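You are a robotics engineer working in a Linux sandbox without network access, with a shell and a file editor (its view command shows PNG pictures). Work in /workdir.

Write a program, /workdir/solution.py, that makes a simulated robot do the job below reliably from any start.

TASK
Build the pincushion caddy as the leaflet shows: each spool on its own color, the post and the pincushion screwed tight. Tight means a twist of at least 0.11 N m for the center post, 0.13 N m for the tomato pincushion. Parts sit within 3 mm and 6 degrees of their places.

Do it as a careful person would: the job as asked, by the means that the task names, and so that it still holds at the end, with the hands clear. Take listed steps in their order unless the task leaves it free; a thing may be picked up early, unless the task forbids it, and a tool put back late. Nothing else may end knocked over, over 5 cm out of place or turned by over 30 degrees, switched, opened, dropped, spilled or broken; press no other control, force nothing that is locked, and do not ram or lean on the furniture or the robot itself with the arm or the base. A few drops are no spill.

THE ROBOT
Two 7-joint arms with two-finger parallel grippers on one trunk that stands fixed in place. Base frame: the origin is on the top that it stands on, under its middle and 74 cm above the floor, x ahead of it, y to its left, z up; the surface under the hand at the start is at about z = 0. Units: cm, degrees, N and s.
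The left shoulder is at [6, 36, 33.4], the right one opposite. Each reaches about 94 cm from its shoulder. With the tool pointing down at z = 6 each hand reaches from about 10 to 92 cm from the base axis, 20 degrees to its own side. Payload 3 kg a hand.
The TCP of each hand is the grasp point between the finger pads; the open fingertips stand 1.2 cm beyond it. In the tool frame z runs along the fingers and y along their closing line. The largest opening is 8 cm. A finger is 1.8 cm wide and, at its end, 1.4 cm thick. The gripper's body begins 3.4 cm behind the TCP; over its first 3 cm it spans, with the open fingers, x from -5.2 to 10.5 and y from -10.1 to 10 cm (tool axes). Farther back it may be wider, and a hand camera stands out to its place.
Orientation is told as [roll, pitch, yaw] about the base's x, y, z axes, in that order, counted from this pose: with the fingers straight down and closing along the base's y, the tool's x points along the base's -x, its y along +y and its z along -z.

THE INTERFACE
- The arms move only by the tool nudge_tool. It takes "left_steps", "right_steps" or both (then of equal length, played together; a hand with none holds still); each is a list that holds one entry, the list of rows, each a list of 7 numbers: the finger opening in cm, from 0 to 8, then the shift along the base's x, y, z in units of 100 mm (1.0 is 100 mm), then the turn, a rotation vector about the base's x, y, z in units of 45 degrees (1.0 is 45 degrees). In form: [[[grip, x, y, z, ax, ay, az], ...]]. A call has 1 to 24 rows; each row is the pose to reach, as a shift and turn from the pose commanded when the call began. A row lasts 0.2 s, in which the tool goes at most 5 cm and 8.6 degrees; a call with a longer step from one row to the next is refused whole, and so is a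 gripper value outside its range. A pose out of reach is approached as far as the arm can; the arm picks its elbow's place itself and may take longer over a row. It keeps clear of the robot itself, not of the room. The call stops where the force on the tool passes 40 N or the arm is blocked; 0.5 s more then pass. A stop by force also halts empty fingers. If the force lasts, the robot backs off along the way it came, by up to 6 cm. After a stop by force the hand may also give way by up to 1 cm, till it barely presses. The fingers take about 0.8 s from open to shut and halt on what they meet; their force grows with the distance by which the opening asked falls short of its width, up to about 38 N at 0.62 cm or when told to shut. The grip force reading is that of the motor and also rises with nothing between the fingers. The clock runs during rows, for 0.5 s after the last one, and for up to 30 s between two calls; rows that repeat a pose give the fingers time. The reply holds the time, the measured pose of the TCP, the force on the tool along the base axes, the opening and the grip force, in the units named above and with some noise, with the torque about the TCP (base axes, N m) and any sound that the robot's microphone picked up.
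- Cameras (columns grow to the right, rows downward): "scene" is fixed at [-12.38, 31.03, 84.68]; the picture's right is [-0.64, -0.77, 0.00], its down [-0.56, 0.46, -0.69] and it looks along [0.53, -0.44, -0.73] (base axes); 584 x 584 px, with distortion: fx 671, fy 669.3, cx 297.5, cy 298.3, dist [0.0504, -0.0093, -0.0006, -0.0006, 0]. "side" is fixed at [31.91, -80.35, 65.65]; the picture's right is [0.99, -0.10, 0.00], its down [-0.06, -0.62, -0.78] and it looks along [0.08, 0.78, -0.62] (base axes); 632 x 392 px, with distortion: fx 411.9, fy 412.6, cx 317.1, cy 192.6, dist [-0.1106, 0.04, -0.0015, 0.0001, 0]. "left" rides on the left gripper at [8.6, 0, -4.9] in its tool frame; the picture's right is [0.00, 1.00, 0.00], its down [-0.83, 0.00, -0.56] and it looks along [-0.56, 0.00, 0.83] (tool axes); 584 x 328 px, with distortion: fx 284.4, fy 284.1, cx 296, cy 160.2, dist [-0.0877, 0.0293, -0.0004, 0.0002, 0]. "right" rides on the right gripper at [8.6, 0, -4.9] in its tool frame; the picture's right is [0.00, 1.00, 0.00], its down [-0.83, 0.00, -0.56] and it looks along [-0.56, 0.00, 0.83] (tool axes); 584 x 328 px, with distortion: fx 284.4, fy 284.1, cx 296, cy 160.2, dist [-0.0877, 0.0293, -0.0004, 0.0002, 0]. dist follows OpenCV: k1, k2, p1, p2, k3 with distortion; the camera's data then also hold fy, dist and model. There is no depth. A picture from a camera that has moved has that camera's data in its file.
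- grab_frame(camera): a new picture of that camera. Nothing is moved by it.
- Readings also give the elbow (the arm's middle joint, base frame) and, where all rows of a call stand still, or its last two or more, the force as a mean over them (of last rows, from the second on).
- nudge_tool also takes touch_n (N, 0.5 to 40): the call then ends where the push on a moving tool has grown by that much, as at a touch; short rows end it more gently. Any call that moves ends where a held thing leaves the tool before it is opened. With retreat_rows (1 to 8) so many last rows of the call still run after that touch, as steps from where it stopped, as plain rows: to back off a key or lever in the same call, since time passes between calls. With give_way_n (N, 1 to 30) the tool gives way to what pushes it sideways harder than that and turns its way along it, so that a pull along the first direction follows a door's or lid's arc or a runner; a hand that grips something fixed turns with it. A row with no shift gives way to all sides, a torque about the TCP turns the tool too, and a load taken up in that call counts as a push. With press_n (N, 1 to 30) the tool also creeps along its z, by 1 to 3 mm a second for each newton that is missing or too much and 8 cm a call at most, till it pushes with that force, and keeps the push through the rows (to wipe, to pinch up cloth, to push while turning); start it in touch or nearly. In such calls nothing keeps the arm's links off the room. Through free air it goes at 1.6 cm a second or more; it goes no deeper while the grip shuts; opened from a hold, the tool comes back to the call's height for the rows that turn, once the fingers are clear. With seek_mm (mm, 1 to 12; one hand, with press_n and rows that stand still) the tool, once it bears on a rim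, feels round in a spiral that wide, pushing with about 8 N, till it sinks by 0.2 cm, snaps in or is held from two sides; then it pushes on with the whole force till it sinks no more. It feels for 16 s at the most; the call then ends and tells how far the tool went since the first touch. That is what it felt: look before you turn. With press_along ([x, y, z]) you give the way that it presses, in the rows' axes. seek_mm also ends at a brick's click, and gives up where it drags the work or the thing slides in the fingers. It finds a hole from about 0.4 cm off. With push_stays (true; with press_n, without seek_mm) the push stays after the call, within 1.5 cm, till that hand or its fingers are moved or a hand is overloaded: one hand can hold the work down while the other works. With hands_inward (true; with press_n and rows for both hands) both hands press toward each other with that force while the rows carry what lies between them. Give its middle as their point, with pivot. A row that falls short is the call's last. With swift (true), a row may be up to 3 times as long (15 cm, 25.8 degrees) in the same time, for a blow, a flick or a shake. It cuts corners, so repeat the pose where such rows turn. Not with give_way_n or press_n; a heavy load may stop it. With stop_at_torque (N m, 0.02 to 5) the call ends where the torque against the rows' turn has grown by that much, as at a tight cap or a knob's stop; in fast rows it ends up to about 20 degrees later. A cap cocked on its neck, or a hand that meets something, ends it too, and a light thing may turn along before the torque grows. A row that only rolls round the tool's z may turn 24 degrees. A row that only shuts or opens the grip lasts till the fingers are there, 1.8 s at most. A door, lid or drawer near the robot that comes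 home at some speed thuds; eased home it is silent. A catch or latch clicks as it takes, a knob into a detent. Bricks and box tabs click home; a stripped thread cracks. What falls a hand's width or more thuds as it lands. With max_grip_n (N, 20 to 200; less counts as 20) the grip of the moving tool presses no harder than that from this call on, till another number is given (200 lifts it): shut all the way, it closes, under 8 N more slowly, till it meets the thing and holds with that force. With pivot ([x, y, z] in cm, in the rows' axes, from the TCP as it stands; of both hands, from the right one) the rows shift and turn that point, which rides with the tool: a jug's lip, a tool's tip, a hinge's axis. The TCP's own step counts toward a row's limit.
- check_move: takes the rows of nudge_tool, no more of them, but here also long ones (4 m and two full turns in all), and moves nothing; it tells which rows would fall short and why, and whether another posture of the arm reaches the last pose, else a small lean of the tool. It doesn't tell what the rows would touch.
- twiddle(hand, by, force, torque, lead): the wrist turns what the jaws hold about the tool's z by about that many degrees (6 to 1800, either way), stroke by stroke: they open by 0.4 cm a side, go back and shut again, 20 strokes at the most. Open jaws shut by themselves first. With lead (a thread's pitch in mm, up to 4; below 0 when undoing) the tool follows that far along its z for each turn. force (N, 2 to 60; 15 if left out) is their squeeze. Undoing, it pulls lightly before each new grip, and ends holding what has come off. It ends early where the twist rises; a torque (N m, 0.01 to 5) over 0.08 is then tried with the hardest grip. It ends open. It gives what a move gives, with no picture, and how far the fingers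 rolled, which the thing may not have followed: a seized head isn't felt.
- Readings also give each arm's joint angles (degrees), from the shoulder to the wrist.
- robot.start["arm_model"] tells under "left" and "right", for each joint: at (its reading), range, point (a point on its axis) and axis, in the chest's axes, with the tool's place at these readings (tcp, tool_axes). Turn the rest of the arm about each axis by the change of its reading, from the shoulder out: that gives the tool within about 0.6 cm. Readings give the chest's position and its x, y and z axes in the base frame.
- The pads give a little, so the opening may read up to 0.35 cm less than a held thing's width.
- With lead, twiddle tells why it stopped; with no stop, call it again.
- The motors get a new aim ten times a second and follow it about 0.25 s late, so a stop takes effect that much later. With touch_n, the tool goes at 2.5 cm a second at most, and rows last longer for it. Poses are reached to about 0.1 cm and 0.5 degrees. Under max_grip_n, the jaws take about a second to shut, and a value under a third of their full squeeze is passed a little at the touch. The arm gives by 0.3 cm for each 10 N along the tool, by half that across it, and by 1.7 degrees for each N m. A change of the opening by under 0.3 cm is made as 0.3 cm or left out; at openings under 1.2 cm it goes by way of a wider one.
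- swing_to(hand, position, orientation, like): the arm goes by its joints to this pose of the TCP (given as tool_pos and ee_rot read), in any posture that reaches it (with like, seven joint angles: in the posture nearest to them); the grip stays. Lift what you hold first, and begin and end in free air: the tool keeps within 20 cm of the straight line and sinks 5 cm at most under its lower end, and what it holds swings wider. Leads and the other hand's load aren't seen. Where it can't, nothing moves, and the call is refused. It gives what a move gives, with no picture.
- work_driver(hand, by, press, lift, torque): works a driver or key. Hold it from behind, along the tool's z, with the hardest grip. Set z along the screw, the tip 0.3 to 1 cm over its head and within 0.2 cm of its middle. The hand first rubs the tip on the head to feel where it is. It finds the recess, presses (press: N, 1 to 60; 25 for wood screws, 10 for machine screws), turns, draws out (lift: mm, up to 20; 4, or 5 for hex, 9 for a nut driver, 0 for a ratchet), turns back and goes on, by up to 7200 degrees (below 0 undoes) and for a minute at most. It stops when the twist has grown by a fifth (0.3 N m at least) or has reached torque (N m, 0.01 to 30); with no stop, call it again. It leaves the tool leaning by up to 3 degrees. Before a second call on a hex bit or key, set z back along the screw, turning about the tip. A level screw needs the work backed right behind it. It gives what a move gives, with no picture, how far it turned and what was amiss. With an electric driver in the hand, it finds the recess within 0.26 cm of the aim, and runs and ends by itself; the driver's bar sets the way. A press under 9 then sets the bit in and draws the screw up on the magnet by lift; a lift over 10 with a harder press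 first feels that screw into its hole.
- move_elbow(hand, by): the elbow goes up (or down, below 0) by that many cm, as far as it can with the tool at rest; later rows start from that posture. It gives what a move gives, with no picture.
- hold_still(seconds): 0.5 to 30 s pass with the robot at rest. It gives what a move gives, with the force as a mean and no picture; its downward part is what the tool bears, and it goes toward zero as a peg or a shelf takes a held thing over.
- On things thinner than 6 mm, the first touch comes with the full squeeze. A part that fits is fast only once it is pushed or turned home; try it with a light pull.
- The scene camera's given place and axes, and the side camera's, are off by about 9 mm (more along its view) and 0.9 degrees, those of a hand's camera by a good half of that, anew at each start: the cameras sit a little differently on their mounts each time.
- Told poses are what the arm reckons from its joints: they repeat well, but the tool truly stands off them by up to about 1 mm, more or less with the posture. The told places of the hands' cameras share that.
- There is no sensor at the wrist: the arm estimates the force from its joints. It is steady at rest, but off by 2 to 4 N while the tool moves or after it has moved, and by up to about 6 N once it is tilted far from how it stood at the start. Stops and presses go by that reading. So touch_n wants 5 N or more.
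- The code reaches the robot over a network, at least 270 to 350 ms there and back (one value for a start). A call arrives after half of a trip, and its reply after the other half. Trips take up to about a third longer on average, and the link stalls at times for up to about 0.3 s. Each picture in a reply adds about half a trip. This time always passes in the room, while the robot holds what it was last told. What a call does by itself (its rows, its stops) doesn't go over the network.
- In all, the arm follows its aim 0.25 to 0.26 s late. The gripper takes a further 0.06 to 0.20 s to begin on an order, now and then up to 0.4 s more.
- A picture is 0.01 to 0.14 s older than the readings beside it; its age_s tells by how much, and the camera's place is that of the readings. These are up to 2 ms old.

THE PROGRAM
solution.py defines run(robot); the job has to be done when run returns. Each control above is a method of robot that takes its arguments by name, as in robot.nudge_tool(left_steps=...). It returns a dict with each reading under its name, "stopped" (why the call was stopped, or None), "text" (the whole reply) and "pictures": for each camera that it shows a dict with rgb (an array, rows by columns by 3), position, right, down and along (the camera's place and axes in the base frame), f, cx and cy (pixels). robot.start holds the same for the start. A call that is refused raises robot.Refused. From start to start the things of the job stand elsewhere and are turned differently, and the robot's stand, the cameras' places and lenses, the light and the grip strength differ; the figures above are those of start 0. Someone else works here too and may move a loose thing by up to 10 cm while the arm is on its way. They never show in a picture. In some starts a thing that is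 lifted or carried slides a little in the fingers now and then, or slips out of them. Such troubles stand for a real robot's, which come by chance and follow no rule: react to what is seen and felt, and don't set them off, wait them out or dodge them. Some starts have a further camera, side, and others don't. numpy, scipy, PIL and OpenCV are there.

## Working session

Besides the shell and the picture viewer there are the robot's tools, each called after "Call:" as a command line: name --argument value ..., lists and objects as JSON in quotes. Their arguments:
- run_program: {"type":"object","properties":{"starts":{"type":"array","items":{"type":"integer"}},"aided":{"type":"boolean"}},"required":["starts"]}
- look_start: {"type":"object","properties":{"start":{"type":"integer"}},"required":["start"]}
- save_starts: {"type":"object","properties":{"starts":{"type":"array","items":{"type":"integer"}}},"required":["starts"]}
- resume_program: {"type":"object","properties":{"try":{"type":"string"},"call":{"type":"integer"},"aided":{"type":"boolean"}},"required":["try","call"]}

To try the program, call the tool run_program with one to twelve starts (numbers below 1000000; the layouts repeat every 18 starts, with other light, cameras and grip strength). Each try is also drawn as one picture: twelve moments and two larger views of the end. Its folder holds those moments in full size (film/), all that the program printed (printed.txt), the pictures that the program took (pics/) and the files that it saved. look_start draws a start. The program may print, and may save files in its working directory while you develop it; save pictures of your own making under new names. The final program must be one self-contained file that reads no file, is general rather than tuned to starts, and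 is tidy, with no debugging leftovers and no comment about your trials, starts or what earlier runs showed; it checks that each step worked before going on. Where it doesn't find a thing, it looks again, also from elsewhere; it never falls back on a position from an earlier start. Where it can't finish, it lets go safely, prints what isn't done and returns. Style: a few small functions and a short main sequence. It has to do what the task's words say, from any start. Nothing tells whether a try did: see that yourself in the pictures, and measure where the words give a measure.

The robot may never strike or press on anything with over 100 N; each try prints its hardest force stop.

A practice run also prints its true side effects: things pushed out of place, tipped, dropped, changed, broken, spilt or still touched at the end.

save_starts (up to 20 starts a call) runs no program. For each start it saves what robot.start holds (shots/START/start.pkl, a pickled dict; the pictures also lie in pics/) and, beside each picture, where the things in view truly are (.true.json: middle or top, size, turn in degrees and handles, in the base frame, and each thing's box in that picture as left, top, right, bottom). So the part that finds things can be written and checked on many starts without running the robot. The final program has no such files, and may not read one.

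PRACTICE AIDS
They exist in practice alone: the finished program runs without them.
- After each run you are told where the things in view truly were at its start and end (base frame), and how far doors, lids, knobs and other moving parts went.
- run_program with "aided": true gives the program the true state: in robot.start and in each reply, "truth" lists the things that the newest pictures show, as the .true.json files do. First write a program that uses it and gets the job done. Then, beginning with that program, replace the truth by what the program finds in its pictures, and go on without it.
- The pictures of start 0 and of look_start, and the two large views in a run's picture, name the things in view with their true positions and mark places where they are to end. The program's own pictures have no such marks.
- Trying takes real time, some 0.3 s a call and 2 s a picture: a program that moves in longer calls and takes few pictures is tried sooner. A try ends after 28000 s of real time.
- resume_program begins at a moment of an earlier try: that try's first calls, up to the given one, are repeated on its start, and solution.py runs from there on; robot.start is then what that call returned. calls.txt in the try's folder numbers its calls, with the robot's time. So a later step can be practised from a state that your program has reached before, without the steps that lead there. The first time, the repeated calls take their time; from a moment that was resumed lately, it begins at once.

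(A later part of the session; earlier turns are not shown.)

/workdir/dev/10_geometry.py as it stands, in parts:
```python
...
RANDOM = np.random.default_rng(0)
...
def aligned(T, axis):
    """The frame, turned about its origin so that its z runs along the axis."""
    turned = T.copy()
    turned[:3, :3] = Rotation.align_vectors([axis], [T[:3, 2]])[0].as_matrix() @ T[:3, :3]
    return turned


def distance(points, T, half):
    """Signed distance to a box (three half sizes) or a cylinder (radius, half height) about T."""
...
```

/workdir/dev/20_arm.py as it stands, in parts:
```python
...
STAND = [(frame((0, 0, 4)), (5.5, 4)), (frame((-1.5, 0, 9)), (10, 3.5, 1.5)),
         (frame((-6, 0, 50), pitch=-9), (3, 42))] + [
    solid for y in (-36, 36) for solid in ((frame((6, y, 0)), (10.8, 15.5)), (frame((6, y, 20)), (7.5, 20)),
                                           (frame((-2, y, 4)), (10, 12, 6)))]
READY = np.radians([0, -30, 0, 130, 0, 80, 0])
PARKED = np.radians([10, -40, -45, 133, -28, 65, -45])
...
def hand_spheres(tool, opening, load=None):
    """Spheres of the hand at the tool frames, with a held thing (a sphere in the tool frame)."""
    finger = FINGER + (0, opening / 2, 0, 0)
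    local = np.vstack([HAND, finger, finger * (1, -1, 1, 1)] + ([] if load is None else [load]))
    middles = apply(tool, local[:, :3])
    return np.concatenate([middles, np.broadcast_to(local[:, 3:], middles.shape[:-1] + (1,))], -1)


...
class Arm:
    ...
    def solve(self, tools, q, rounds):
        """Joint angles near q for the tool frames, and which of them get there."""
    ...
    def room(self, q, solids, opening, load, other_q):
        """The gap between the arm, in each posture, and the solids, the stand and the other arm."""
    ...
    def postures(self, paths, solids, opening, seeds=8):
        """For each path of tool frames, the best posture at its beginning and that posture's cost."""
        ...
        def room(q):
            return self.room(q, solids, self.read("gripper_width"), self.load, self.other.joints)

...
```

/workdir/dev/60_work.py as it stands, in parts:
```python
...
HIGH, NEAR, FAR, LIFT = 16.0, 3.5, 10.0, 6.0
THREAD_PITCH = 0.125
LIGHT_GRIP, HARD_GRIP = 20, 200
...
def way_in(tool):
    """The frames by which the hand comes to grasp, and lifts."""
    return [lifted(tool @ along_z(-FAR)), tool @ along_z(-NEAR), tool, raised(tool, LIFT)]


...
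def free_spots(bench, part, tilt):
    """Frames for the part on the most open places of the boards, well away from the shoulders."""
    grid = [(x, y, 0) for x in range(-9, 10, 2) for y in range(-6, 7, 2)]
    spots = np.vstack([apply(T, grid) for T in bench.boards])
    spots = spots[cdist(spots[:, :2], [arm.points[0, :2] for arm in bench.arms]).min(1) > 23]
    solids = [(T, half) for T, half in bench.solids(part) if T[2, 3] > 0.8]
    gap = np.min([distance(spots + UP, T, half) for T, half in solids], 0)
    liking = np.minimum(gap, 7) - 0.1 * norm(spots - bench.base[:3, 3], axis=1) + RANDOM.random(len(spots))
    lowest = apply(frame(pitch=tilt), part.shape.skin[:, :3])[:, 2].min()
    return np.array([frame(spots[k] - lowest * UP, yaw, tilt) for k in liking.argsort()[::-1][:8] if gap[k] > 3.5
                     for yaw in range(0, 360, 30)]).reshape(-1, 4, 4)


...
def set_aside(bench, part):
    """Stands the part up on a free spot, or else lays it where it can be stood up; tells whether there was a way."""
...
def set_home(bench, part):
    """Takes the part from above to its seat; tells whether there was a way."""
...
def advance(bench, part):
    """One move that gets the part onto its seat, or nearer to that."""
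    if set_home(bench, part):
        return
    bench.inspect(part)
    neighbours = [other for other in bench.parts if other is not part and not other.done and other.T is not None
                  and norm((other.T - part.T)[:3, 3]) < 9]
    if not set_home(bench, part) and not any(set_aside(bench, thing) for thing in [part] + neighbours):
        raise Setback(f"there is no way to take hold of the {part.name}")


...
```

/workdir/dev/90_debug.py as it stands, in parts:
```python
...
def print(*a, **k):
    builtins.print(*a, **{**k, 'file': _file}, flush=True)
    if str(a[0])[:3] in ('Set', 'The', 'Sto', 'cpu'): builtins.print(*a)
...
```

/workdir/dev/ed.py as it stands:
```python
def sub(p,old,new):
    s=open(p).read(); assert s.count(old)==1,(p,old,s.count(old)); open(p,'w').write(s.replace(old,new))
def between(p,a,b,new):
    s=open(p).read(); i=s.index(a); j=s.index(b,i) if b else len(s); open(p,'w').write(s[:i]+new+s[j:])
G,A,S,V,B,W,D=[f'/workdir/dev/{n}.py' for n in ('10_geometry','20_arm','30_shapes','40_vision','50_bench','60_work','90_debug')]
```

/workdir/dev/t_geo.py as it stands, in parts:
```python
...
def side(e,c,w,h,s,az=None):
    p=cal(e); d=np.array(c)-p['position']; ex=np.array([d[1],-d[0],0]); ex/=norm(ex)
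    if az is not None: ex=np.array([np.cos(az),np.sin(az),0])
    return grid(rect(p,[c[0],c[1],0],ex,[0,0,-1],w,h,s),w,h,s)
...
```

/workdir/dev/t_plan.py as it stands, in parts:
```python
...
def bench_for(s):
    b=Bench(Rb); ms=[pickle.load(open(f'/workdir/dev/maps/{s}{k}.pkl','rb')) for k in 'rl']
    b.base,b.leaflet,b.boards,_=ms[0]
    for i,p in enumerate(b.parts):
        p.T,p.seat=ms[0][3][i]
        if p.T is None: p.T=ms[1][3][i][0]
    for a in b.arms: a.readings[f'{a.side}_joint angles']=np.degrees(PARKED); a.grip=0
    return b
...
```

```bash
cd /workdir && cat > dev/t_x.py <<'E'
import sys; sys.path.insert(0,'/workdir/dev')
from t_plan import *
b=bench_for(29); p=b.parts[1]; p.T[2,3]=1.5; p.T=aligned(p.T,p.T[:3,2]*(1,1,0)); w,hold=p.grips[-1]
F=p.T@p.turns; F=F[((F@hold)[:,2,2]<-0.45)&((F@hold)[:,0,2]<-0.2)]
for a in b.arms:
 for T in F[::2]:
  path=way_in(T@hold); out=''
  for P in path[1:3]:
    N=60; q=READY+RANDOM.normal(size=(N,7))*np.radians([0,10,35,10,35,20,70]); to=P[:3,3]-20*P[:3,2]-a.points[0]; q[:,0]=np.arctan2(to[1],to[0])*a.axes[0,2]-q[:,2]
    q,ok=a.solve(np.tile(P,(N,1,1)),q,40)
    if not ok.any(): out+=' | noIK'; continue
    q=q[ok]; g=a.room(q,[],5.85,None,PARKED); q=q[g.argmax()][None]
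    tool,links=a.links(q); own=np.vstack([links[0,4:],hand_spheres(tool[0],5.85)])
    t2,l2=a.other.links(PARKED[None]); other=l2[0]
    G=cdist(own[:,:3],other[:,:3])-own[:,3:]-other[:,3]; i,j=np.unravel_index(G.argmin(),G.shape)
    st=np.array([distance(own[:,:3],T,h)-own[:,3] for T,h in STAND]); s,n=np.unravel_index(st.argmin(),st.shape)
    out+=f' | {ok.sum()} a {G.min():.1f}({i},{j}) s {st.min():.1f}({s},{n}) {np.degrees(q[0]).astype(int)}'
  if 'noIK | noIK' not in out: print(a.side[0],f'{np.degrees(np.arccos(-path[2][2,2])):.0f} cam {path[2][0,0]:.0f}',out)
E
python3 dev/t_x.py
```

```text
l 35 cam 1  | 9 a 52.2(31,1) s 3.2(6,26) [  89  -36 -103  169  -52   59 -142] | 8 a 52.6(31,1) s 1.1(6,26) [  94  -42 -115  169  -65   59 -136]
l 45 cam 1  | 34 a 53.3(31,1) s 4.6(6,35) [  94  -58 -110  160  -58   81 -134] | 30 a 41.5(1,1) s 2.2(6,35) [  61   20  -40  167   26   46 -199]
l 55 cam 1  | 28 a 54.0(8,1) s 5.1(6,35) [ 113  -45 -121  154  -41   75 -144] | 29 a 39.4(1,1) s 2.3(6,35) [  55   27  -35  160   24   57 -199]
l 35 cam -1  | 2 a 52.1(30,1) s -0.9(6,28) [  77  -76 -106  166  -74   94   51] | 3 a 52.6(30,1) s -3.2(6,28) [  73  -83 -115  167  -85   99   52]
l 45 cam -1  | 60 a 46.5(6,1) s 1.5(6,28) [ 23   9 -12 165   3  50  -2] | 58 a 49.3(8,1) s -1.1(6,28) [-37  19  36 167 -23  45  16]
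l 55 cam -1  | 60 a 50.6(8,1) s 3.9(6,28) [-35  23  37 157 -18  62  15] | 59 a 50.2(8,1) s 1.0(6,28) [-29  25  30 160 -19  55  15]
r 15 cam 1  | 43 a 2.3(8,0) s -0.7(6,26) [ 41  61  45  83 -30  51 -81] | 46 a 2.0(8,0) s -1.6(6,26) [ 50  59  32  83 -18  46 -87]
r 25 cam 1  | 45 a 4.2(8,0) s 1.2(6,26) [ 43  60  39  82 -12  50 -94] | 45 a 5.2(8,0) s -0.3(6,26) [ 40  68  46  80 -23  49 -89]
r 35 cam 1  | 42 a 6.1(5,0) s 3.1(6,26) [  62   55   10   77   30   58 -119] | 47 a 3.3(5,0) s 1.1(6,26) [  74   57   -3   76   44   60 -125]
r 45 cam 1  | 38 a 8.8(6,0) s 4.6(6,35) [  69   59   -4   71   50   71 -129] | 47 a 2.2(6,0) s -1.6(2,2) [ -86  -70  139   69   83   86 -135]
r 55 cam 1  | 39 a 13.1(6,0) s 5.1(6,35) [  62   65    3   64   50   77 -130] | 39 a 8.7(6,0) s 2.3(6,35) [  74   67  -12   65   66   81 -134]
r 15 cam -1  | 52 a -0.5(8,0) s -2.9(7,28) [60 51 19 84  0 47 82] | 48 a 2.3(8,0) s -6.0(6,28) [ 48  61  35  82 -22  46  94]
r 25 cam -1  | 48 a 0.9(5,0) s -1.8(6,28) [76 52 -4 80 35 56 60] | 52 a 2.3(5,0) s -5.0(6,28) [61 56 17 81 14 48 71]
r 35 cam -1  | 51 a 5.5(5,0) s -0.9(6,28) [67 55  4 77 36 60 57] | 54 a -0.8(6,0) s -3.2(6,28) [ 96  65 -37  73  74  76  46]
r 45 cam -1  | 55 a 10.2(5,0) s 1.5(6,28) [58 60 12 72 36 65 55] | 49 a 3.7(6,0) s -1.1(6,28) [ 86  65 -26  70  71  79  45]
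r 55 cam -1  | 53 a 15.2(5,0) s 3.9(6,28) [49 68 24 66 30 70 56] | 50 a 9.5(6,0) s 1.0(6,28) [70 66 -5 65 59 78 46]
```

```bash
cd /workdir && python3 - <<'E'
import sys; sys.path.insert(0,'dev')
from ed import *
sub(W,'''    """Frames for the part on the most open places of the boards, well away from the shoulders."""''','''    """Frames for the part on the most open places of the boards, well away from the shoulders
    and from the part whose turn it is."""''')
sub(W,'''.min(1) > 23]
''','''.min(1) > 23]
    due = next(other for other in bench.parts if not other.done)
    if due is not part:
        spots = spots[norm(spots - due.T[:3, 3], axis=1) > ELBOW_ROOM + 2]
''')
sub(W,'''    neighbours = [other for other in bench.parts if other is not part and not other.done and other.T is not None
                  and norm((other.T - part.T)[:3, 3]) < 9]
    if not set_home(bench, part) and not any(set_aside(bench, thing) for thing in [part] + neighbours):
''','''    gaps = {other: norm((other.T - part.T)[:3, 3]) for other in bench.parts if not other.done and other.T is not None}
    nearest = [other for other in sorted(gaps, key=gaps.get) if gaps[other] < ELBOW_ROOM]
    if not set_home(bench, part) and not any(set_aside(bench, thing) for thing in nearest):
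''')
sub(W,'THREAD_PITCH = 0.125','ELBOW_ROOM = 13.0\nTHREAD_PITCH = 0.125')
E
export OMP_NUM_THREADS=1 OPENBLAS_NUM_THREADS=1 && (python3 dev/t_plan.py 11 6 > /tmp/o0.txt 2>&1 & python3 dev/t_plan.py 1 10 > /tmp/o1.txt 2>&1; wait); cat /tmp/o0.txt /tmp/o1.txt | sed -E 's/[a-z]{4}>[lr][01]\([012]\.[0-9]\) //g; s/screw\[[^]]*\] //g'
```

```text
6 ic9cc purp_l3(3.5)[26. 24.] i0206 yell_r3(2.8)[26. 24.] i0003 blue_l9(6.9)[ 18. -13.]L ic755 blue_l1(3.9)[32. 20.] ia695 pinc_r5(4.7)[26. 22.] 33
11 icac8 cent_l3(4.0)[21. 18.] i0004 blue_r0(0.8)[21. 16.] i0004 FAIL there is no way to take hold of the purple spool 19
1 i0501 pinc_l1(3.7)[36. 10.] i0501 cent_l1(5.8)[28. 10.] ic8c8 pink_r3(4.2)[24. 16.] 20
1 i0500 pinc_l1(3.6)[36.  9.] i0500 cent_l1(6.0)[28.  9.] ib8c8 pink_l3(4.0)[24. 15.] 18
10 i0500 cent_l5(7.4)[37.  9.]L icccc cent_l1(3.6)[37.  9.] i0105 yell_r1(5.6)[37.  9.] ib6c8 blue_r1(4.0)[37.  9.] pinc>r0(4.4) 24
```

```bash
cd /workdir && cat > dev/t_x.py <<'E'
import sys; sys.path.insert(0,'/workdir/dev')
from t_plan import *
b=bench_for(29); p=b.parts[1]; p.T[2,3]=1.5; p.T=aligned(p.T,p.T[:3,2]*(1,1,0)); w,hold=p.grips[-1]; b.parts[4].T=None
F=p.T@p.turns; F=F[((F@hold)[:,2,2]<-0.45)&((F@hold)[:,0,2]<-0.2)&((F@hold)[:,0,0]>0)]
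solids=b.solids(p)
for T in F:
    path=np.array(way_in(T@hold)); S=hand_spheres(path,5.85)
    d=np.array([distance(S[...,:3],at,h)-S[...,3] for at,h in solids]); k=np.unravel_index(d.argmin(),d.shape)
    print(f'{np.degrees(np.arccos(-path[2][2,2])):.0f}',d.min().round(2),k[1:],solids[k[0]][0][:3,3],solids[k[0]][1],[a.postures(np.array([path]*4),solids,5.85,10)[1] for a in b.arms])
E
python3 dev/t_x.py
```

```text
15 0.56 (np.int64(2), np.int64(28)) [21.9 20.4  0.5] (12.5, 9.5, 0.5) [array([inf, inf, inf, inf]), array([inf, inf, inf, inf])]
20 0.51 (np.int64(2), np.int64(28)) [21.9 20.4  0.5] (12.5, 9.5, 0.5) [array([inf, inf, inf, inf]), array([inf, inf, inf, inf])]
25 0.36 (np.int64(2), np.int64(19)) [33.4 29.3  3.2] (1.44, 2.06) [array([inf, inf, inf, inf]), array([inf, inf, inf, inf])]
30 -0.36 (np.int64(1), np.int64(19)) [33.4 29.3  3.2] (1.44, 2.06) [array([inf, inf, inf, inf]), array([inf, inf, inf, inf])]
35 -1.31 (np.int64(1), np.int64(19)) [33.4 29.3  3.2] (1.44, 2.06) [array([inf, inf, inf, inf]), array([inf, inf, inf, inf])]
40 -1.48 (np.int64(1), np.int64(19)) [33.4 29.3  3.2] (1.44, 2.06) [array([inf, inf, inf, inf]), array([inf, inf, inf, inf])]
45 -1.54 (np.int64(1), np.int64(19)) [33.4 29.3  3.2] (1.44, 2.06) [array([inf, inf, inf, inf]), array([inf, inf, inf, inf])]
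50 -1.55 (np.int64(1), np.int64(19)) [33.4 29.3  3.2] (1.44, 2.06) [array([inf, inf, inf, inf]), array([inf, inf, inf, inf])]
55 -1.22 (np.int64(1), np.int64(19)) [33.4 29.3  3.2] (1.44, 2.06) [array([inf, inf, inf, inf]), array([inf, inf, inf, inf])]
60 -0.87 (np.int64(2), np.int64(23)) [33.4 29.3  3.2] (1.44, 2.06) [array([inf, inf, inf, inf]), array([inf, inf, inf, inf])]
```

```bash
cd /workdir; ls; ls dev; wc -l dev/[1-9]0_*.py; cat build.sh
```

```text
__pycache__
build.sh
dev
pics
runs
shots
solution.py
start0
view
10_geometry.py
20_arm.py
30_shapes.py
40_vision.py
50_bench.py
60_work.py
90_debug.py
cal.pkl
cal13.pkl
camlib.py
collect.py
cols.pkl
crop.py
ed.py
exp2.py
exp3.py
exp4.py
exp5.py
exp6.py
exp7.py
exp_common.py
explib.py
explore1.py
maps
model8.py
mont.py
p.sh
q.sh
t_board.py
t_cal1.py
t_col1.py
t_col2.py
t_col3.py
t_ev.py
t_find1.py
t_fing.py
t_fit.py
t_geo.py
t_geo2.py
t_geo3.py
t_geo4.py
t_geo5.py
t_geo6.py
t_geolib.py
t_leaf.py
t_lib.py
t_off.py
t_plan.py
t_reach.py
t_show.py
t_spheres.py
t_tom.py
t_top.py
t_truth.py
t_x.py
   73 dev/10_geometry.py
  218 dev/20_arm.py
  215 dev/30_shapes.py
  214 dev/40_vision.py
  215 dev/50_bench.py
  322 dev/60_work.py
   95 dev/90_debug.py
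 1352 total
#!/bin/sh
cd /workdir; cat dev/[1-6]0_*.py ${1:+dev/90_debug.py} > solution.py; python3 -m py_compile solution.py; wc -l solution.py
```

```bash
cd /workdir; cat dev/10_geometry.py dev/20_arm.py
```

```text
import contextlib
import copy
import itertools

import cv2
import numpy as np
from numpy.linalg import inv, norm
from scipy.ndimage import gaussian_filter
from scipy.optimize import linear_sum_assignment
from scipy.sparse.csgraph import dijkstra
from scipy.spatial.distance import cdist
from scipy.spatial.transform import Rotation

RANDOM = np.random.default_rng(0)


class Setback(Exception):
    """A step did not work out; it may be tried again after a fresh look."""


class NoWay(Setback):
    """A move can't be made from here; nothing was touched."""


# ---------------------------------------------------------------- frames (4 x 4, cm and degrees)

def frame(place=(0, 0, 0), yaw=0.0, pitch=0.0, roll=0.0):
    T = np.eye(4)
    T[:3, :3] = Rotation.from_euler("xyz", [roll, pitch, yaw], degrees=True).as_matrix()
    T[:3, 3] = place
    return T


def along_z(length):
    return frame((0, 0, length))


def screw_step(v):
    """The frames of shifts v[..., :3] and rotation vectors v[..., 3:6] (radians)."""
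    T = np.tile(np.eye(4), v.shape[:-1] + (1, 1))
    T[..., :3, 3], T[..., :3, :3] = v[..., :3], Rotation.from_rotvec(v[..., 3:6]).as_matrix()
    return T


def apply(T, points):
    return np.asarray(points, float) @ np.swapaxes(T[..., :3, :3], -1, -2) + T[..., None, :3, 3]


def tilt_of(T):
    return np.degrees(np.arccos(np.clip(T[2, 2], -1, 1)))


def raised(T, height):
    return along_z(height) @ T


def aligned(T, axis):
    """The frame, turned about its origin so that its z runs along the axis."""
    turned = T.copy()
    turned[:3, :3] = Rotation.align_vectors([axis], [T[:3, 2]])[0].as_matrix() @ T[:3, :3]
    return turned


def distance(points, T, half):
    """Signed distance to a box (three half sizes) or a cylinder (radius, half height) about T."""
    local = (points - T[:3, 3]) @ T[:3, :3]
    if len(half) == 2:
        local = np.stack([np.hypot(local[..., 0], local[..., 1]), local[..., 2]], -1)
    over = np.abs(local) - half
    return norm(np.maximum(over, 0), axis=-1) + np.minimum(over.max(-1), 0)


UP, DOWN = np.array([0, 0, 1.0]), frame(pitch=180)


# ---------------------------------------------------------------- the arms

# Spheres (x, y, z, radius) that fill the hand, in the tool frame.
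HAND = np.array(
    [(0, y, -6.2, 2.6) for y in np.linspace(-7.6, 7.6, 7)]
    + [(x, y, -4.7, 1.2) for x in (-0.8, 0.8) for y in (-9, 9)]
    + [(0, y, -9, 3.2) for y in (-6, -2, 2, 6)]
    + [(-4.4, y, z, 1.2) for y in (-1, 1) for z in (-5.4, -7.8)]
    + [(9.35, 0, -6.7, 2.2), (5, 0, -8.4, 1.3), (0, -6, -13.5, 3.5), (0, 6, -13.5, 3.5)]
    + [(0, 0, z, 5.0) for z in (-14, -19, -24)])
# One finger, with y counted from its pad.
FINGER = np.array([(x, 0.75, z, 0.6) for x in (-0.35, 0.35) for z in (0.55, -0.5)] + [(0, 1.7, -2.5, 1.0)])
# The mast between the arms, its foot, and the pillars of the arms with the room that the robot keeps from them.
STAND = [(frame((0, 0, 4)), (5.5, 4)), (frame((-1.5, 0, 9)), (10, 3.5, 1.5)),
         (frame((-6, 0, 50), pitch=-9), (3, 42))] + [
    solid for y in (-36, 36) for solid in ((frame((6, y, 0)), (10.8, 15.5)), (frame((6, y, 20)), (7.5, 20)),
                                           (frame((-2, y, 4)), (10, 12, 6)))]
READY = np.radians([0, -30, 0, 130, 0, 80, 0])
PARKED = np.radians([10, -40, -45, 133, -28, 65, -45])
JOINT_MARGIN = np.radians([10, 10, 10, 4, 10, 10, 10])
WRIST_CURL = np.radians(140)


def hand_spheres(tool, opening, load=None):
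    """Spheres of the hand at the tool frames, with a held thing (a sphere in the tool frame)."""
    finger = FINGER + (0, opening / 2, 0, 0)
    local = np.vstack([HAND, finger, finger * (1, -1, 1, 1)] + ([] if load is None else [load]))
    middles = apply(tool, local[:, :3])
    return np.concatenate([middles, np.broadcast_to(local[:, 3:], middles.shape[:-1] + (1,))], -1)


def clearance(spheres, solids):
    """The least gap between each set of spheres and the solids or the table."""
    middles = spheres[..., :3]
    gap = middles[..., 2]
    for T, half in solids:
        gap = np.minimum(gap, distance(middles, T, half))
    return (gap - spheres[..., 3]).min(-1)


class Arm:
    """One arm: its readings, its kinematics and its moves."""

    def __init__(self, robot, side, readings):
        self.robot, self.side, self.readings = robot, side, readings
        self.other, self.load, self.grip = None, None, 8.0
        picture = robot.start["pictures"][side]
        camera = frame(picture["position"])
        camera[:3, :3] = np.transpose([picture["right"], picture["down"], picture["along"]])
        self.mount, self.white = inv(self.tool) @ camera, None
        model = robot.start["arm_model"][side]
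        chest = frame(robot.start["chest position"])
        chest[:3, :3] = np.transpose(robot.start["chest axes"])
        self.zero = np.radians(model["at"])
        self.low = np.radians(model["range"])[:, 0] + JOINT_MARGIN
        self.high = np.radians(model["range"])[:, 1] - JOINT_MARGIN
        self.high[5] = min(self.high[5], WRIST_CURL)
        self.points = apply(chest, model["point"])
        self.axes = model["axis"] @ chest[:3, :3].T
        self.axes /= norm(self.axes, axis=1, keepdims=True)
        self.twists = np.zeros((7, 4, 4))
        self.twists[:, :3, :3] = np.cross(np.eye(3), self.axes[:, None])
        self.twists[:, :3, 3] = np.cross(self.points, self.axes)
        self.zero_tool = frame(model["tcp"])
        self.zero_tool[:3, :3] = np.transpose(model["tool_axes"])
        self.zero_tool = chest @ self.zero_tool

    def read(self, name):
        return np.array(self.readings[f"{self.side}_{name}"])

    @property
    def tool(self):
        return frame(self.read("tool_pos"), *self.read("ee_rot")[::-1]) @ DOWN

    @property
    def joints(self):
        return np.radians(self.read("joint angles"))

    def chain(self, q):
        """Tool frames, joint points and joint axes for rows of joint angles."""
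        angle = (q - self.zero)[:, :, None, None]
        T = np.eye(4) + np.sin(angle) * self.twists + (1 - np.cos(angle)) * (self.twists @ self.twists)
        for j in range(1, 7):
            T[:, j] = T[:, j - 1] @ T[:, j]
        points = apply(T, self.points[:, None])[:, :, 0]
        return T[:, 6] @ self.zero_tool, points, (T[..., :3, :3] @ self.axes[..., None])[..., 0]

    def solve(self, tools, q, rounds):
        """Joint angles near q for the tool frames, and which of them get there."""
        for _ in range(rounds):
            at, points, axes = self.chain(q)
            turn = Rotation.from_matrix(tools[:, :3, :3] @ at[:, :3, :3].swapaxes(1, 2)).as_rotvec()
            miss = np.hstack([(tools[:, :3, 3] - at[:, :3, 3]) / 30, turn])
            J = np.concatenate([np.cross(axes, at[:, None, :3, 3] - points) / 30, axes], 2)
            J[(q <= self.low) | (q >= self.high)] *= 0.3
            step = (J @ np.linalg.solve(J.swapaxes(1, 2) @ J + 1e-3 * np.eye(6), miss[..., None]))[..., 0]
            q = np.clip(q + step / np.maximum(1, 2 * np.abs(step).max(1, keepdims=True)), self.low, self.high)
        return q, norm(miss, axis=1) < 3e-3

    def links(self, q):
        """Tool frames and the spheres that fill the arm; the first four are at the shoulder."""
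        tool, P, A = self.chain(q)
        shoulder, bend, elbow, wrist = P[:, 1], P[:, 2], P[:, 3], P[:, 4]
        forearm = A[:, 4] * np.sign(((wrist - elbow) * A[:, 4]).sum(1, keepdims=True))
        bar = A[:, 5] * (-1 if self.side == "left" else 1)
        spheres = [(shoulder + k * A[:, 1], 7.5) for k in (-6, 6)]
        spheres += [(shoulder + k * (bend - shoulder), 7.5) for k in (0.25, 0.5, 0.75)]
        spheres += [(elbow + k * A[:, 3], 7.5) for k in (-5.5, 5.5)]
        spheres += [(wrist - k * forearm, 7) for k in (22, 30)]
        spheres += [(wrist - k * forearm + 7.5 * bar, 5) for k in (7, 14)]
        spheres += [(wrist + k * bar, 6) for k in (-0.5, 7)]
        return tool, np.stack([np.column_stack([c, np.full(len(q), r)]) for c, r in spheres], 1)

    def room(self, q, solids, opening, load, other_q):
        """The gap between the arm, in each posture, and the solids, the stand and the other arm."""
        tool, links = self.links(q)
        own = np.concatenate([links[:, 4:], hand_spheres(tool, opening, load)], 1)
        tool, links = self.other.links(other_q[None])
        other = np.vstack([links[0], hand_spheres(tool[0], self.other.grip)])
        between = cdist(own[..., :3].reshape(-1, 3), other[:, :3]) - other[:, 3]
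        between = (between.min(1).reshape(len(q), -1) - own[..., 3]).min(1)
        return np.minimum(clearance(own, solids + STAND), between - 2)

    def postures(self, paths, solids, opening, seeds=8):
        """For each path of tool frames, the best posture at its beginning and that posture's cost."""
        paths = np.repeat(paths, seeds, 0)
        to = paths[:, -1, :3, 3] - 20 * paths[:, -1, :3, 2] - self.points[0]
        q = READY + RANDOM.normal(size=(len(paths), 7)) * np.radians([0, 10, 35, 10, 35, 20, 70])
        q[:, 0] = np.arctan2(to[:, 1], to[:, 0]) * self.axes[0, 2] - q[:, 2]
        q[::seeds] = self.joints
        cost = np.zeros(len(paths))
        for k in range(paths.shape[1]):
            live = np.flatnonzero(np.isfinite(cost))
            if not len(live):
                break
            q[live], reached = self.solve(paths[live, -1 - k], q[live], 8 if k else 25)
            spare = np.minimum(q[live] - self.low, self.high - q[live])
            gap = self.room(q[live], solids, opening, None, PARKED)
            strain = np.exp(-spare / 0.15).sum(1) + np.exp(-np.maximum(gap, 0))
            strain += 0.1 * (q[live][:, [0, 2, 4]] ** 2).sum(1)
            cost[live] = np.where(reached & (gap > 0), np.maximum(cost[live], strain), np.inf)
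        cost += 0.1 * norm(q - self.joints, axis=1)
        best = cost.reshape(-1, seeds).argmin(1) + np.arange(0, len(cost), seeds)
        return q[best], cost[best]

    def route(self, goal, solids):
        """Postures that lead to the goal by straight joint moves through free air."""
        def room(q):
            return self.room(q, solids, self.read("gripper_width"), self.load, self.other.joints)

        ends = np.array([self.joints, goal])
        need = np.minimum(room(ends) - 0.3, 2.5)
        mixed = RANDOM.dirichlet([0.6, 0.6, 0.5], 150) @ np.vstack([ends, READY])
        mixed = np.clip(mixed + RANDOM.normal(size=mixed.shape) * 0.25, self.low, self.high)
        nodes = np.vstack([ends, mixed[room(mixed) > 4]])
        length = cdist(nodes, nodes) + 0.3
        for _ in range(300):
            before = dijkstra(length, indices=1, return_predecessors=True)[1]
            if before[0] < 0:
                break
            way = [0]
            while way[-1] != 1:
                way.append(before[way[-1]])
            for a, b in zip(way, way[1:]):
                q = np.linspace(nodes[a], nodes[b], int(length[a, b] * 25))
                least = np.minimum(need + 5 * cdist(q, ends), 2.5).min(1)
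                if (room(q) < least).any():
                    length[a, b] = length[b, a] = np.inf
                    break
            else:
                return nodes[way]
        raise NoWay(f"no free way for the {self.side} arm")

    def call(self, control, **arguments):
        try:
            reply = getattr(self.robot, control)(**arguments)
        except self.robot.Refused as refusal:
            raise NoWay(f"{control} was refused: {refusal}")
        self.readings.update(reply)
        return reply

    def swing(self, goal, solids):
        """Goes to a posture in short joint moves."""
        way = self.route(goal, solids)
        for a, b in zip(way, way[1:]):
            for q in np.linspace(a, b, int(np.abs(b - a).max() / 1.0) + 2)[1:]:
                tool = self.chain(q[None])[0][0]
                angles = Rotation.from_matrix((tool @ DOWN)[:3, :3]).as_euler("xyz", degrees=True)
                reply = self.call("swing_to", hand=self.side, position=tool[:3, 3].tolist(),
                                  orientation=angles.tolist(), like=np.degrees(q).tolist())
                if reply["stopped"]:
                    raise Setback(f"the {self.side} arm was stopped: {reply['stopped']}")

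    def nudge(self, rows, **options):
        """Plays rows of a shift (cm) and a rotation vector (degrees) with the present grip."""
        steps = [[self.grip, *(np.divide(row, [10] * 3 + [45] * 3).tolist())] for row in rows]
        return self.call("nudge_tool", **{f"{self.side}_steps": [steps]}, **options)

    def go(self, goal, step=2.0, **options):
        """Moves the tool in a straight line; gives the distance that is left."""
        here = self.tool
        turn = Rotation.from_matrix(goal[:3, :3] @ here[:3, :3].T).as_rotvec(degrees=True)
        move = np.r_[goal[:3, 3] - here[:3, 3], turn]
        count = min(24, int(max(norm(move[:3]) / step, norm(turn) / 6)) + 1)
        self.nudge(np.linspace(0 * move, move, count + 1)[1:], **options)
        return norm(goal[:3, 3] - self.tool[:3, 3])

    def fingers(self, opening, **options):
        self.grip = float(opening)
        self.nudge(np.zeros((2, 6)), **options)
        return float(self.read("gripper_width"))

    def still_holds(self):
        if self.load is not None and self.fingers(0) < 1:
            self.load = None
        return self.load is not None
```

```bash
cd /workdir; cat dev/60_work.py
```

```text
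# ---------------------------------------------------------------- handling the parts

HIGH, NEAR, FAR, LIFT = 16.0, 3.5, 10.0, 6.0
ELBOW_ROOM = 13.0
THREAD_PITCH = 0.125
LIGHT_GRIP, HARD_GRIP = 20, 200


def opening_for(width):
    return min(8.0, 1.15 * width + 0.9)


def lifted(tool):
    return raised(tool, max(HIGH - tool[2, 3], 0))


def way_in(tool):
    """The frames by which the hand comes to grasp, and lifts."""
    return [lifted(tool @ along_z(-FAR)), tool @ along_z(-NEAR), tool, raised(tool, LIFT)]


def way_out(tool):
    return [lifted(tool)] + way_in(tool)[2::-1]


def way_round(tool):
    return way_in(tool)[:3] + [tool @ frame(yaw=45), tool @ frame(yaw=90)]


def best_of(bench, arm, frames, grip, way, solids):
    """Of the frames of a part, the one at which the arm has most room: its cost, it, and the first posture."""
    width, hold = grip
    frames = frames[(frames @ hold)[:, 2, 2] < -0.3]
    paths = np.array([way(T @ hold) for T in frames]).reshape(len(frames), len(way(hold)), 4, 4)
    gap = clearance(hand_spheres(paths, opening_for(width)), solids).min(1)
    cost = 2 * np.exp(-np.maximum(gap, 0) / 0.5) + 3 * np.abs(paths[:, 2, 2, 1])
    cost += RANDOM.random(len(cost)) * 0.5 * bench.setbacks
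    few = [k for k in (cost + RANDOM.random(len(cost))).argsort() if gap[k] > 0][:30]
    if not few:
        return np.inf, None, None
    postures, strain = arm.postures(paths[few], solids, opening_for(width), 10)
    best = (cost[few] + strain).argmin()
    return cost[few][best] + strain[best], frames[few][best], postures[best]


def free_spots(bench, part, tilt):
    """Frames for the part on the most open places of the boards, well away from the shoulders
    and from the part whose turn it is."""
    grid = [(x, y, 0) for x in range(-9, 10, 2) for y in range(-6, 7, 2)]
    spots = np.vstack([apply(T, grid) for T in bench.boards])
    spots = spots[cdist(spots[:, :2], [arm.points[0, :2] for arm in bench.arms]).min(1) > 23]
    due = next(other for other in bench.parts if not other.done)
    if due is not part:
        spots = spots[norm(spots - due.T[:3, 3], axis=1) > ELBOW_ROOM + 2]
    solids = [(T, half) for T, half in bench.solids(part) if T[2, 3] > 0.8]
    gap = np.min([distance(spots + UP, T, half) for T, half in solids], 0)
    liking = np.minimum(gap, 7) - 0.1 * norm(spots - bench.base[:3, 3], axis=1) + RANDOM.random(len(spots))
    lowest = apply(frame(pitch=tilt), part.shape.skin[:, :3])[:, 2].min()
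    return np.array([frame(spots[k] - lowest * UP, yaw, tilt) for k in liking.argsort()[::-1][:8] if gap[k] > 3.5
                     for yaw in range(0, 360, 30)]).reshape(-1, 4, 4)


def plan(bench, part, grips, goals):
    """The best arm and grip to take the part to one of the goals, or None."""
    options = []
    for (rank, grip), arm in itertools.product(enumerate(grips), bench.arms):
        cost, start, posture = best_of(bench, arm, part.T @ part.turns, grip, way_in, bench.solids(part))
        if np.isfinite(cost):
            more, goal, goal_posture = best_of(bench, arm, goals, grip, way_out, bench.solids(part))
            options.append((cost + more + 0.4 * rank + 0.3 * (arm is not bench.arm),
                            arm, grip, start, posture, goal, goal_posture))
    return min((option for option in options if np.isfinite(option[0])), key=lambda option: option[0], default=None)


def approach(bench, arm, part, grip, posture):
    """Brings the open fingers round the part, looking at it twice on the way."""
    width, hold = grip
    arm.fingers(opening_for(width))
    bench.travel(arm, posture)
    for stage in (1, 2):
        before = part.T
        bench.find(part, [bench.look()])
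        if part.T is None or norm((part.T - before)[:3, 3]) > 1.5 or part.T[:3, 2] @ before[:3, 2] < 0.9:
            raise Setback(f"the {part.name} isn't where it was")
        if arm.go(way_in(part.T @ hold)[stage], touch_n=10) > 0.4:
            raise Setback(f"the hand can't get to the {part.name}")


def shut_on(arm, part, width, force):
    if abs(arm.fingers(0, max_grip_n=force) - width) > 0.5:
        arm.fingers(opening_for(width))
        raise Setback(f"the fingers missed the {part.name}")


def check_hold(bench, part):
    """Looks how the part sits in the fingers, where it can only slide along the pads; gives the view."""
    arm, view = bench.arm, bench.look()
    if arm.read("gripper_width") < 1:
        arm.load, part.T = None, None
        raise Setback(f"the {part.name} slipped out")
    between = copy.copy(view)
    between.usable = view.inside
    part.T, closing = arm.tool @ arm.holding, np.abs(arm.holding[1, :3])
    T = bench.fit(part, [between], np.r_[0.52 - 0.5 * closing, 0.005 + 0.2 * closing])
    if T is None:
        raise Setback(f"the {part.name} doesn't sit well in the fingers")
    part.T, arm.holding = T, inv(arm.tool) @ T
    return view


def pick(bench, arm, part, grip, posture):
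    approach(bench, arm, part, grip, posture)
    shut_on(arm, part, grip[0], LIGHT_GRIP)
    arm.holding = inv(grip[1])
    arm.load = (*arm.holding[:3, 3], norm(part.shape.skin[:, :3], axis=1).max())
    for tool in way_in(arm.tool)[::-3]:
        arm.go(tool)


def let_go(arm):
    """Opens the fingers and draws the hand back and up."""
    if arm.grip == 0 and arm.read("gripper_width") > 1:
        arm.fingers(opening_for(arm.read("gripper_width")))
    arm.load = None
    if arm.tool[2, 3] < HIGH - 1:
        for tool in way_in(arm.tool)[1::-1]:
            arm.go(tool, touch_n=15)


def lower(bench, part, goal, height):
    """Takes the held part down to the height over the goal, or to a touch; gives how far over it it stays."""
    arm = bench.arm
    tool = raised(goal, height) @ inv(arm.holding)
    for _ in range(3):
        if arm.go(tool, 0.12, touch_n=7) < 0.3:
            break
    return arm.tool[2, 3] - tool[2, 3]


def set_down(bench, part, goal):
    arm = bench.arm
    check_hold(bench, part)
    arm.go(raised(goal, 1.0) @ inv(arm.holding), touch_n=10)
    lower(bench, part, goal, -0.15)


def set_on(bench, part, goal):
    """Lines the held part up over its pin or stud and slips it on."""
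    arm, on_base = bench.arm, inv(bench.base) @ goal
    for _ in range(3):
        for _ in range(4):
            bench.follow_base([check_hold(bench, part)])
            goal = bench.base @ on_base
            if clearance(hand_spheres(goal @ inv(arm.holding), arm.read("gripper_width")), bench.solids(part)) < 0:
                raise Setback(f"the {part.name} has slid too far in the fingers")
            over = raised(goal, part.entry + 0.7) @ inv(arm.holding)
            off = norm((over - arm.tool)[:3, 3])
            arm.go(over, touch_n=10)
            if off < 0.25:
                break
        if lower(bench, part, goal, max(part.entry - 0.9, part.rest) - 0.15) < 0.4:
            if part.rest or lower(bench, part, goal, -0.15) < 0.4:
                return
        arm.go(over)
    raise Setback(f"the {part.name} doesn't go on")


def carry(bench, part, option, put):
    """Takes the part to its goal; if it can't be put there, it goes back to where it was."""
    _, arm, grip, start, posture, goal, goal_posture = option
    part.put_at(part.T, start)
    pick(bench, arm, part, grip, posture)
    origin, origin_posture = part.T, arm.joints
    try:
        check_hold(bench, part)
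        bench.travel(arm, goal_posture, part)
        put(bench, part, goal)
    except Setback:
        arm.go(lifted(arm.tool))
        if arm.still_holds():
            bench.travel(arm, origin_posture, part)
            for height in (LIFT, 1.0, -0.15):
                lower(bench, part, origin, height)
        raise
    part.T = arm.tool @ arm.holding
    let_go(arm)
    bench.find(part, [bench.look()])


def set_aside(bench, part):
    """Stands the part up on a free spot, or else lays it where it can be stood up; tells whether there was a way."""
    option = plan(bench, part, part.grips[:4], free_spots(bench, part, 0))
    if option is None:
        spots = [best_of(bench, arm, free_spots(bench, part, part.lying), part.grips[1], way_in, bench.solids(part))[1]
                 for arm in bench.arms * 4]
        spots = [T @ frame(yaw=yaw) for T in spots if T is not None for yaw in (0, 180)]
        option = plan(bench, part, part.grips, np.reshape(spots, (-1, 4, 4)))
    if option is not None:
        carry(bench, part, option, set_down)
    return option is not None


def set_home(bench, part):
    """Takes the part from above to its seat; tells whether there was a way."""
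    seats = bench.base @ part.seat @ part.turns
    option = plan(bench, part, [grip for grip in part.grips if grip[1][2, 2] < -0.99], seats[seats[:, 2, 2] > 0])
    if option is not None:
        carry(bench, part, option, set_on)
    return option is not None


def advance(bench, part):
    """One move that gets the part onto its seat, or nearer to that."""
    if set_home(bench, part):
        return
    bench.inspect(part)
    gaps = {other: norm((other.T - part.T)[:3, 3]) for other in bench.parts if not other.done and other.T is not None}
    nearest = [other for other in sorted(gaps, key=gaps.get) if gaps[other] < ELBOW_ROOM]
    if not set_home(bench, part) and not any(set_aside(bench, thing) for thing in nearest):
        raise Setback(f"there is no way to take hold of the {part.name}")


def stroke(arm, part, angle, **limit):
    """Turns the part to the right and lets go; gives the twist that it took, infinite after a stop."""
    width = part.grips[0][0]
    shut_on(arm, part, width, HARD_GRIP)
    before = arm.tool
    turns = np.linspace(0, angle, int(angle / 6) + 2)[1:]
    stopped = arm.nudge([(0, 0, -THREAD_PITCH * turn / 360, 0, 0, -turn) for turn in turns], **limit)["stopped"]
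    loaded = arm.read("ft_torque")[2]
    arm.fingers(width + 1.1)
    twist = loaded - arm.read("ft_torque")[2]
    back = Rotation.from_matrix((before @ inv(arm.tool))[:3, :3]).as_rotvec(degrees=True)[2]
    arm.nudge([(0, 0, 0, 0, 0, turn) for turn in np.linspace(0, back, int(abs(back) / 20) + 2)[1:]])
    return np.inf if stopped else twist


def tighten(arm, part):
    """Runs the part down in long strokes and, once it resists, draws it up in short ones that grow
    until it takes well over its twist; gives that twist."""
    for _ in range(50):
        twists = [stroke(arm, part, 90, stop_at_torque=0.25)]
        for angle in range(7, 22, 2):
            if twists[-1] < 0.5 * part.twist:
                break
            twists.append(stroke(arm, part, angle))
            if (1.6 if angle < 19 else 1.2) * part.twist < np.mean(twists[-2:]) < np.inf and angle > 7:
                return np.mean(twists[-2:])
    raise Setback(f"the {part.name} doesn't get tight")


def screw_down(bench, part):
    grip = part.grips[0]
    _, start, posture, arm = min(
        [(*best_of(bench, arm, part.T @ part.turns, grip, way_round, bench.solids(part)), arm) for arm in bench.arms],
        key=lambda option: option[0] + (option[3] is not bench.arm))
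    if posture is None:
        raise Setback(f"no hand can turn the {part.name}")
    part.put_at(part.T, start)
    approach(bench, arm, part, grip, posture)
    twist = tighten(arm, part)
    let_go(arm)
    bench.find(part, [bench.look()])
    if bench.height_over_seat(part) > 0.25:
        raise Setback(f"the {part.name} isn't screwed home")
    print(f"The {part.name} is tight at {twist:.2f} N m.")


def install(bench, part):
    for _ in range(5):
        if part.T is None or bench.setbacks and not _:
            bench.survey(part)
        if bench.height_over_seat(part) < part.rest + 0.3:
            if part.twist:
                screw_down(bench, part)
            part.done = True
            return
        advance(bench, part)
    raise Setback(f"the {part.name} doesn't get to its place")


def persist(bench, step, *arguments):
    """Tries a step until it works, with the hands drawn back after each setback."""
    for bench.setbacks in range(8):
        try:
            return step(bench, *arguments)
        except Setback as setback:
            print(f"Setback: {setback}.")
            withdraw(bench.arm)
    raise Setback("too many setbacks")


def withdraw(arm):
    """Sets down what the hand still holds, right where it is, and draws the hand back."""
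    if arm.still_holds():
        arm.go(raised(arm.tool, 1.5 - arm.tool[2, 3]), 0.3, touch_n=7)
    let_go(arm)


def get_ready(bench, arm):
    if bench.leaflet is None:
        for each in bench.arms:
            each.grip = 0.0
            each.go(raised(each.tool, 42 - each.tool[2, 3]), 3)
            each.go(frame((42 - each.tool[0, 3], 0, 0)) @ each.tool, 3)
    bench.map_out(bench.calibrate(arm))


def run(robot):
    bench = Bench(robot)
    try:
        for arm in bench.arms:
            persist(bench, get_ready, arm)
        for part in bench.parts:
            persist(bench, install, part)
        print("The caddy is built.")
    except Setback as setback:
        print(f"Stopped: {setback}. Not done:", ", ".join(part.name for part in bench.parts if not part.done))
    with contextlib.suppress(Setback):
        bench.arm.swing(PARKED, bench.solids() + OVER_PARTS)
```

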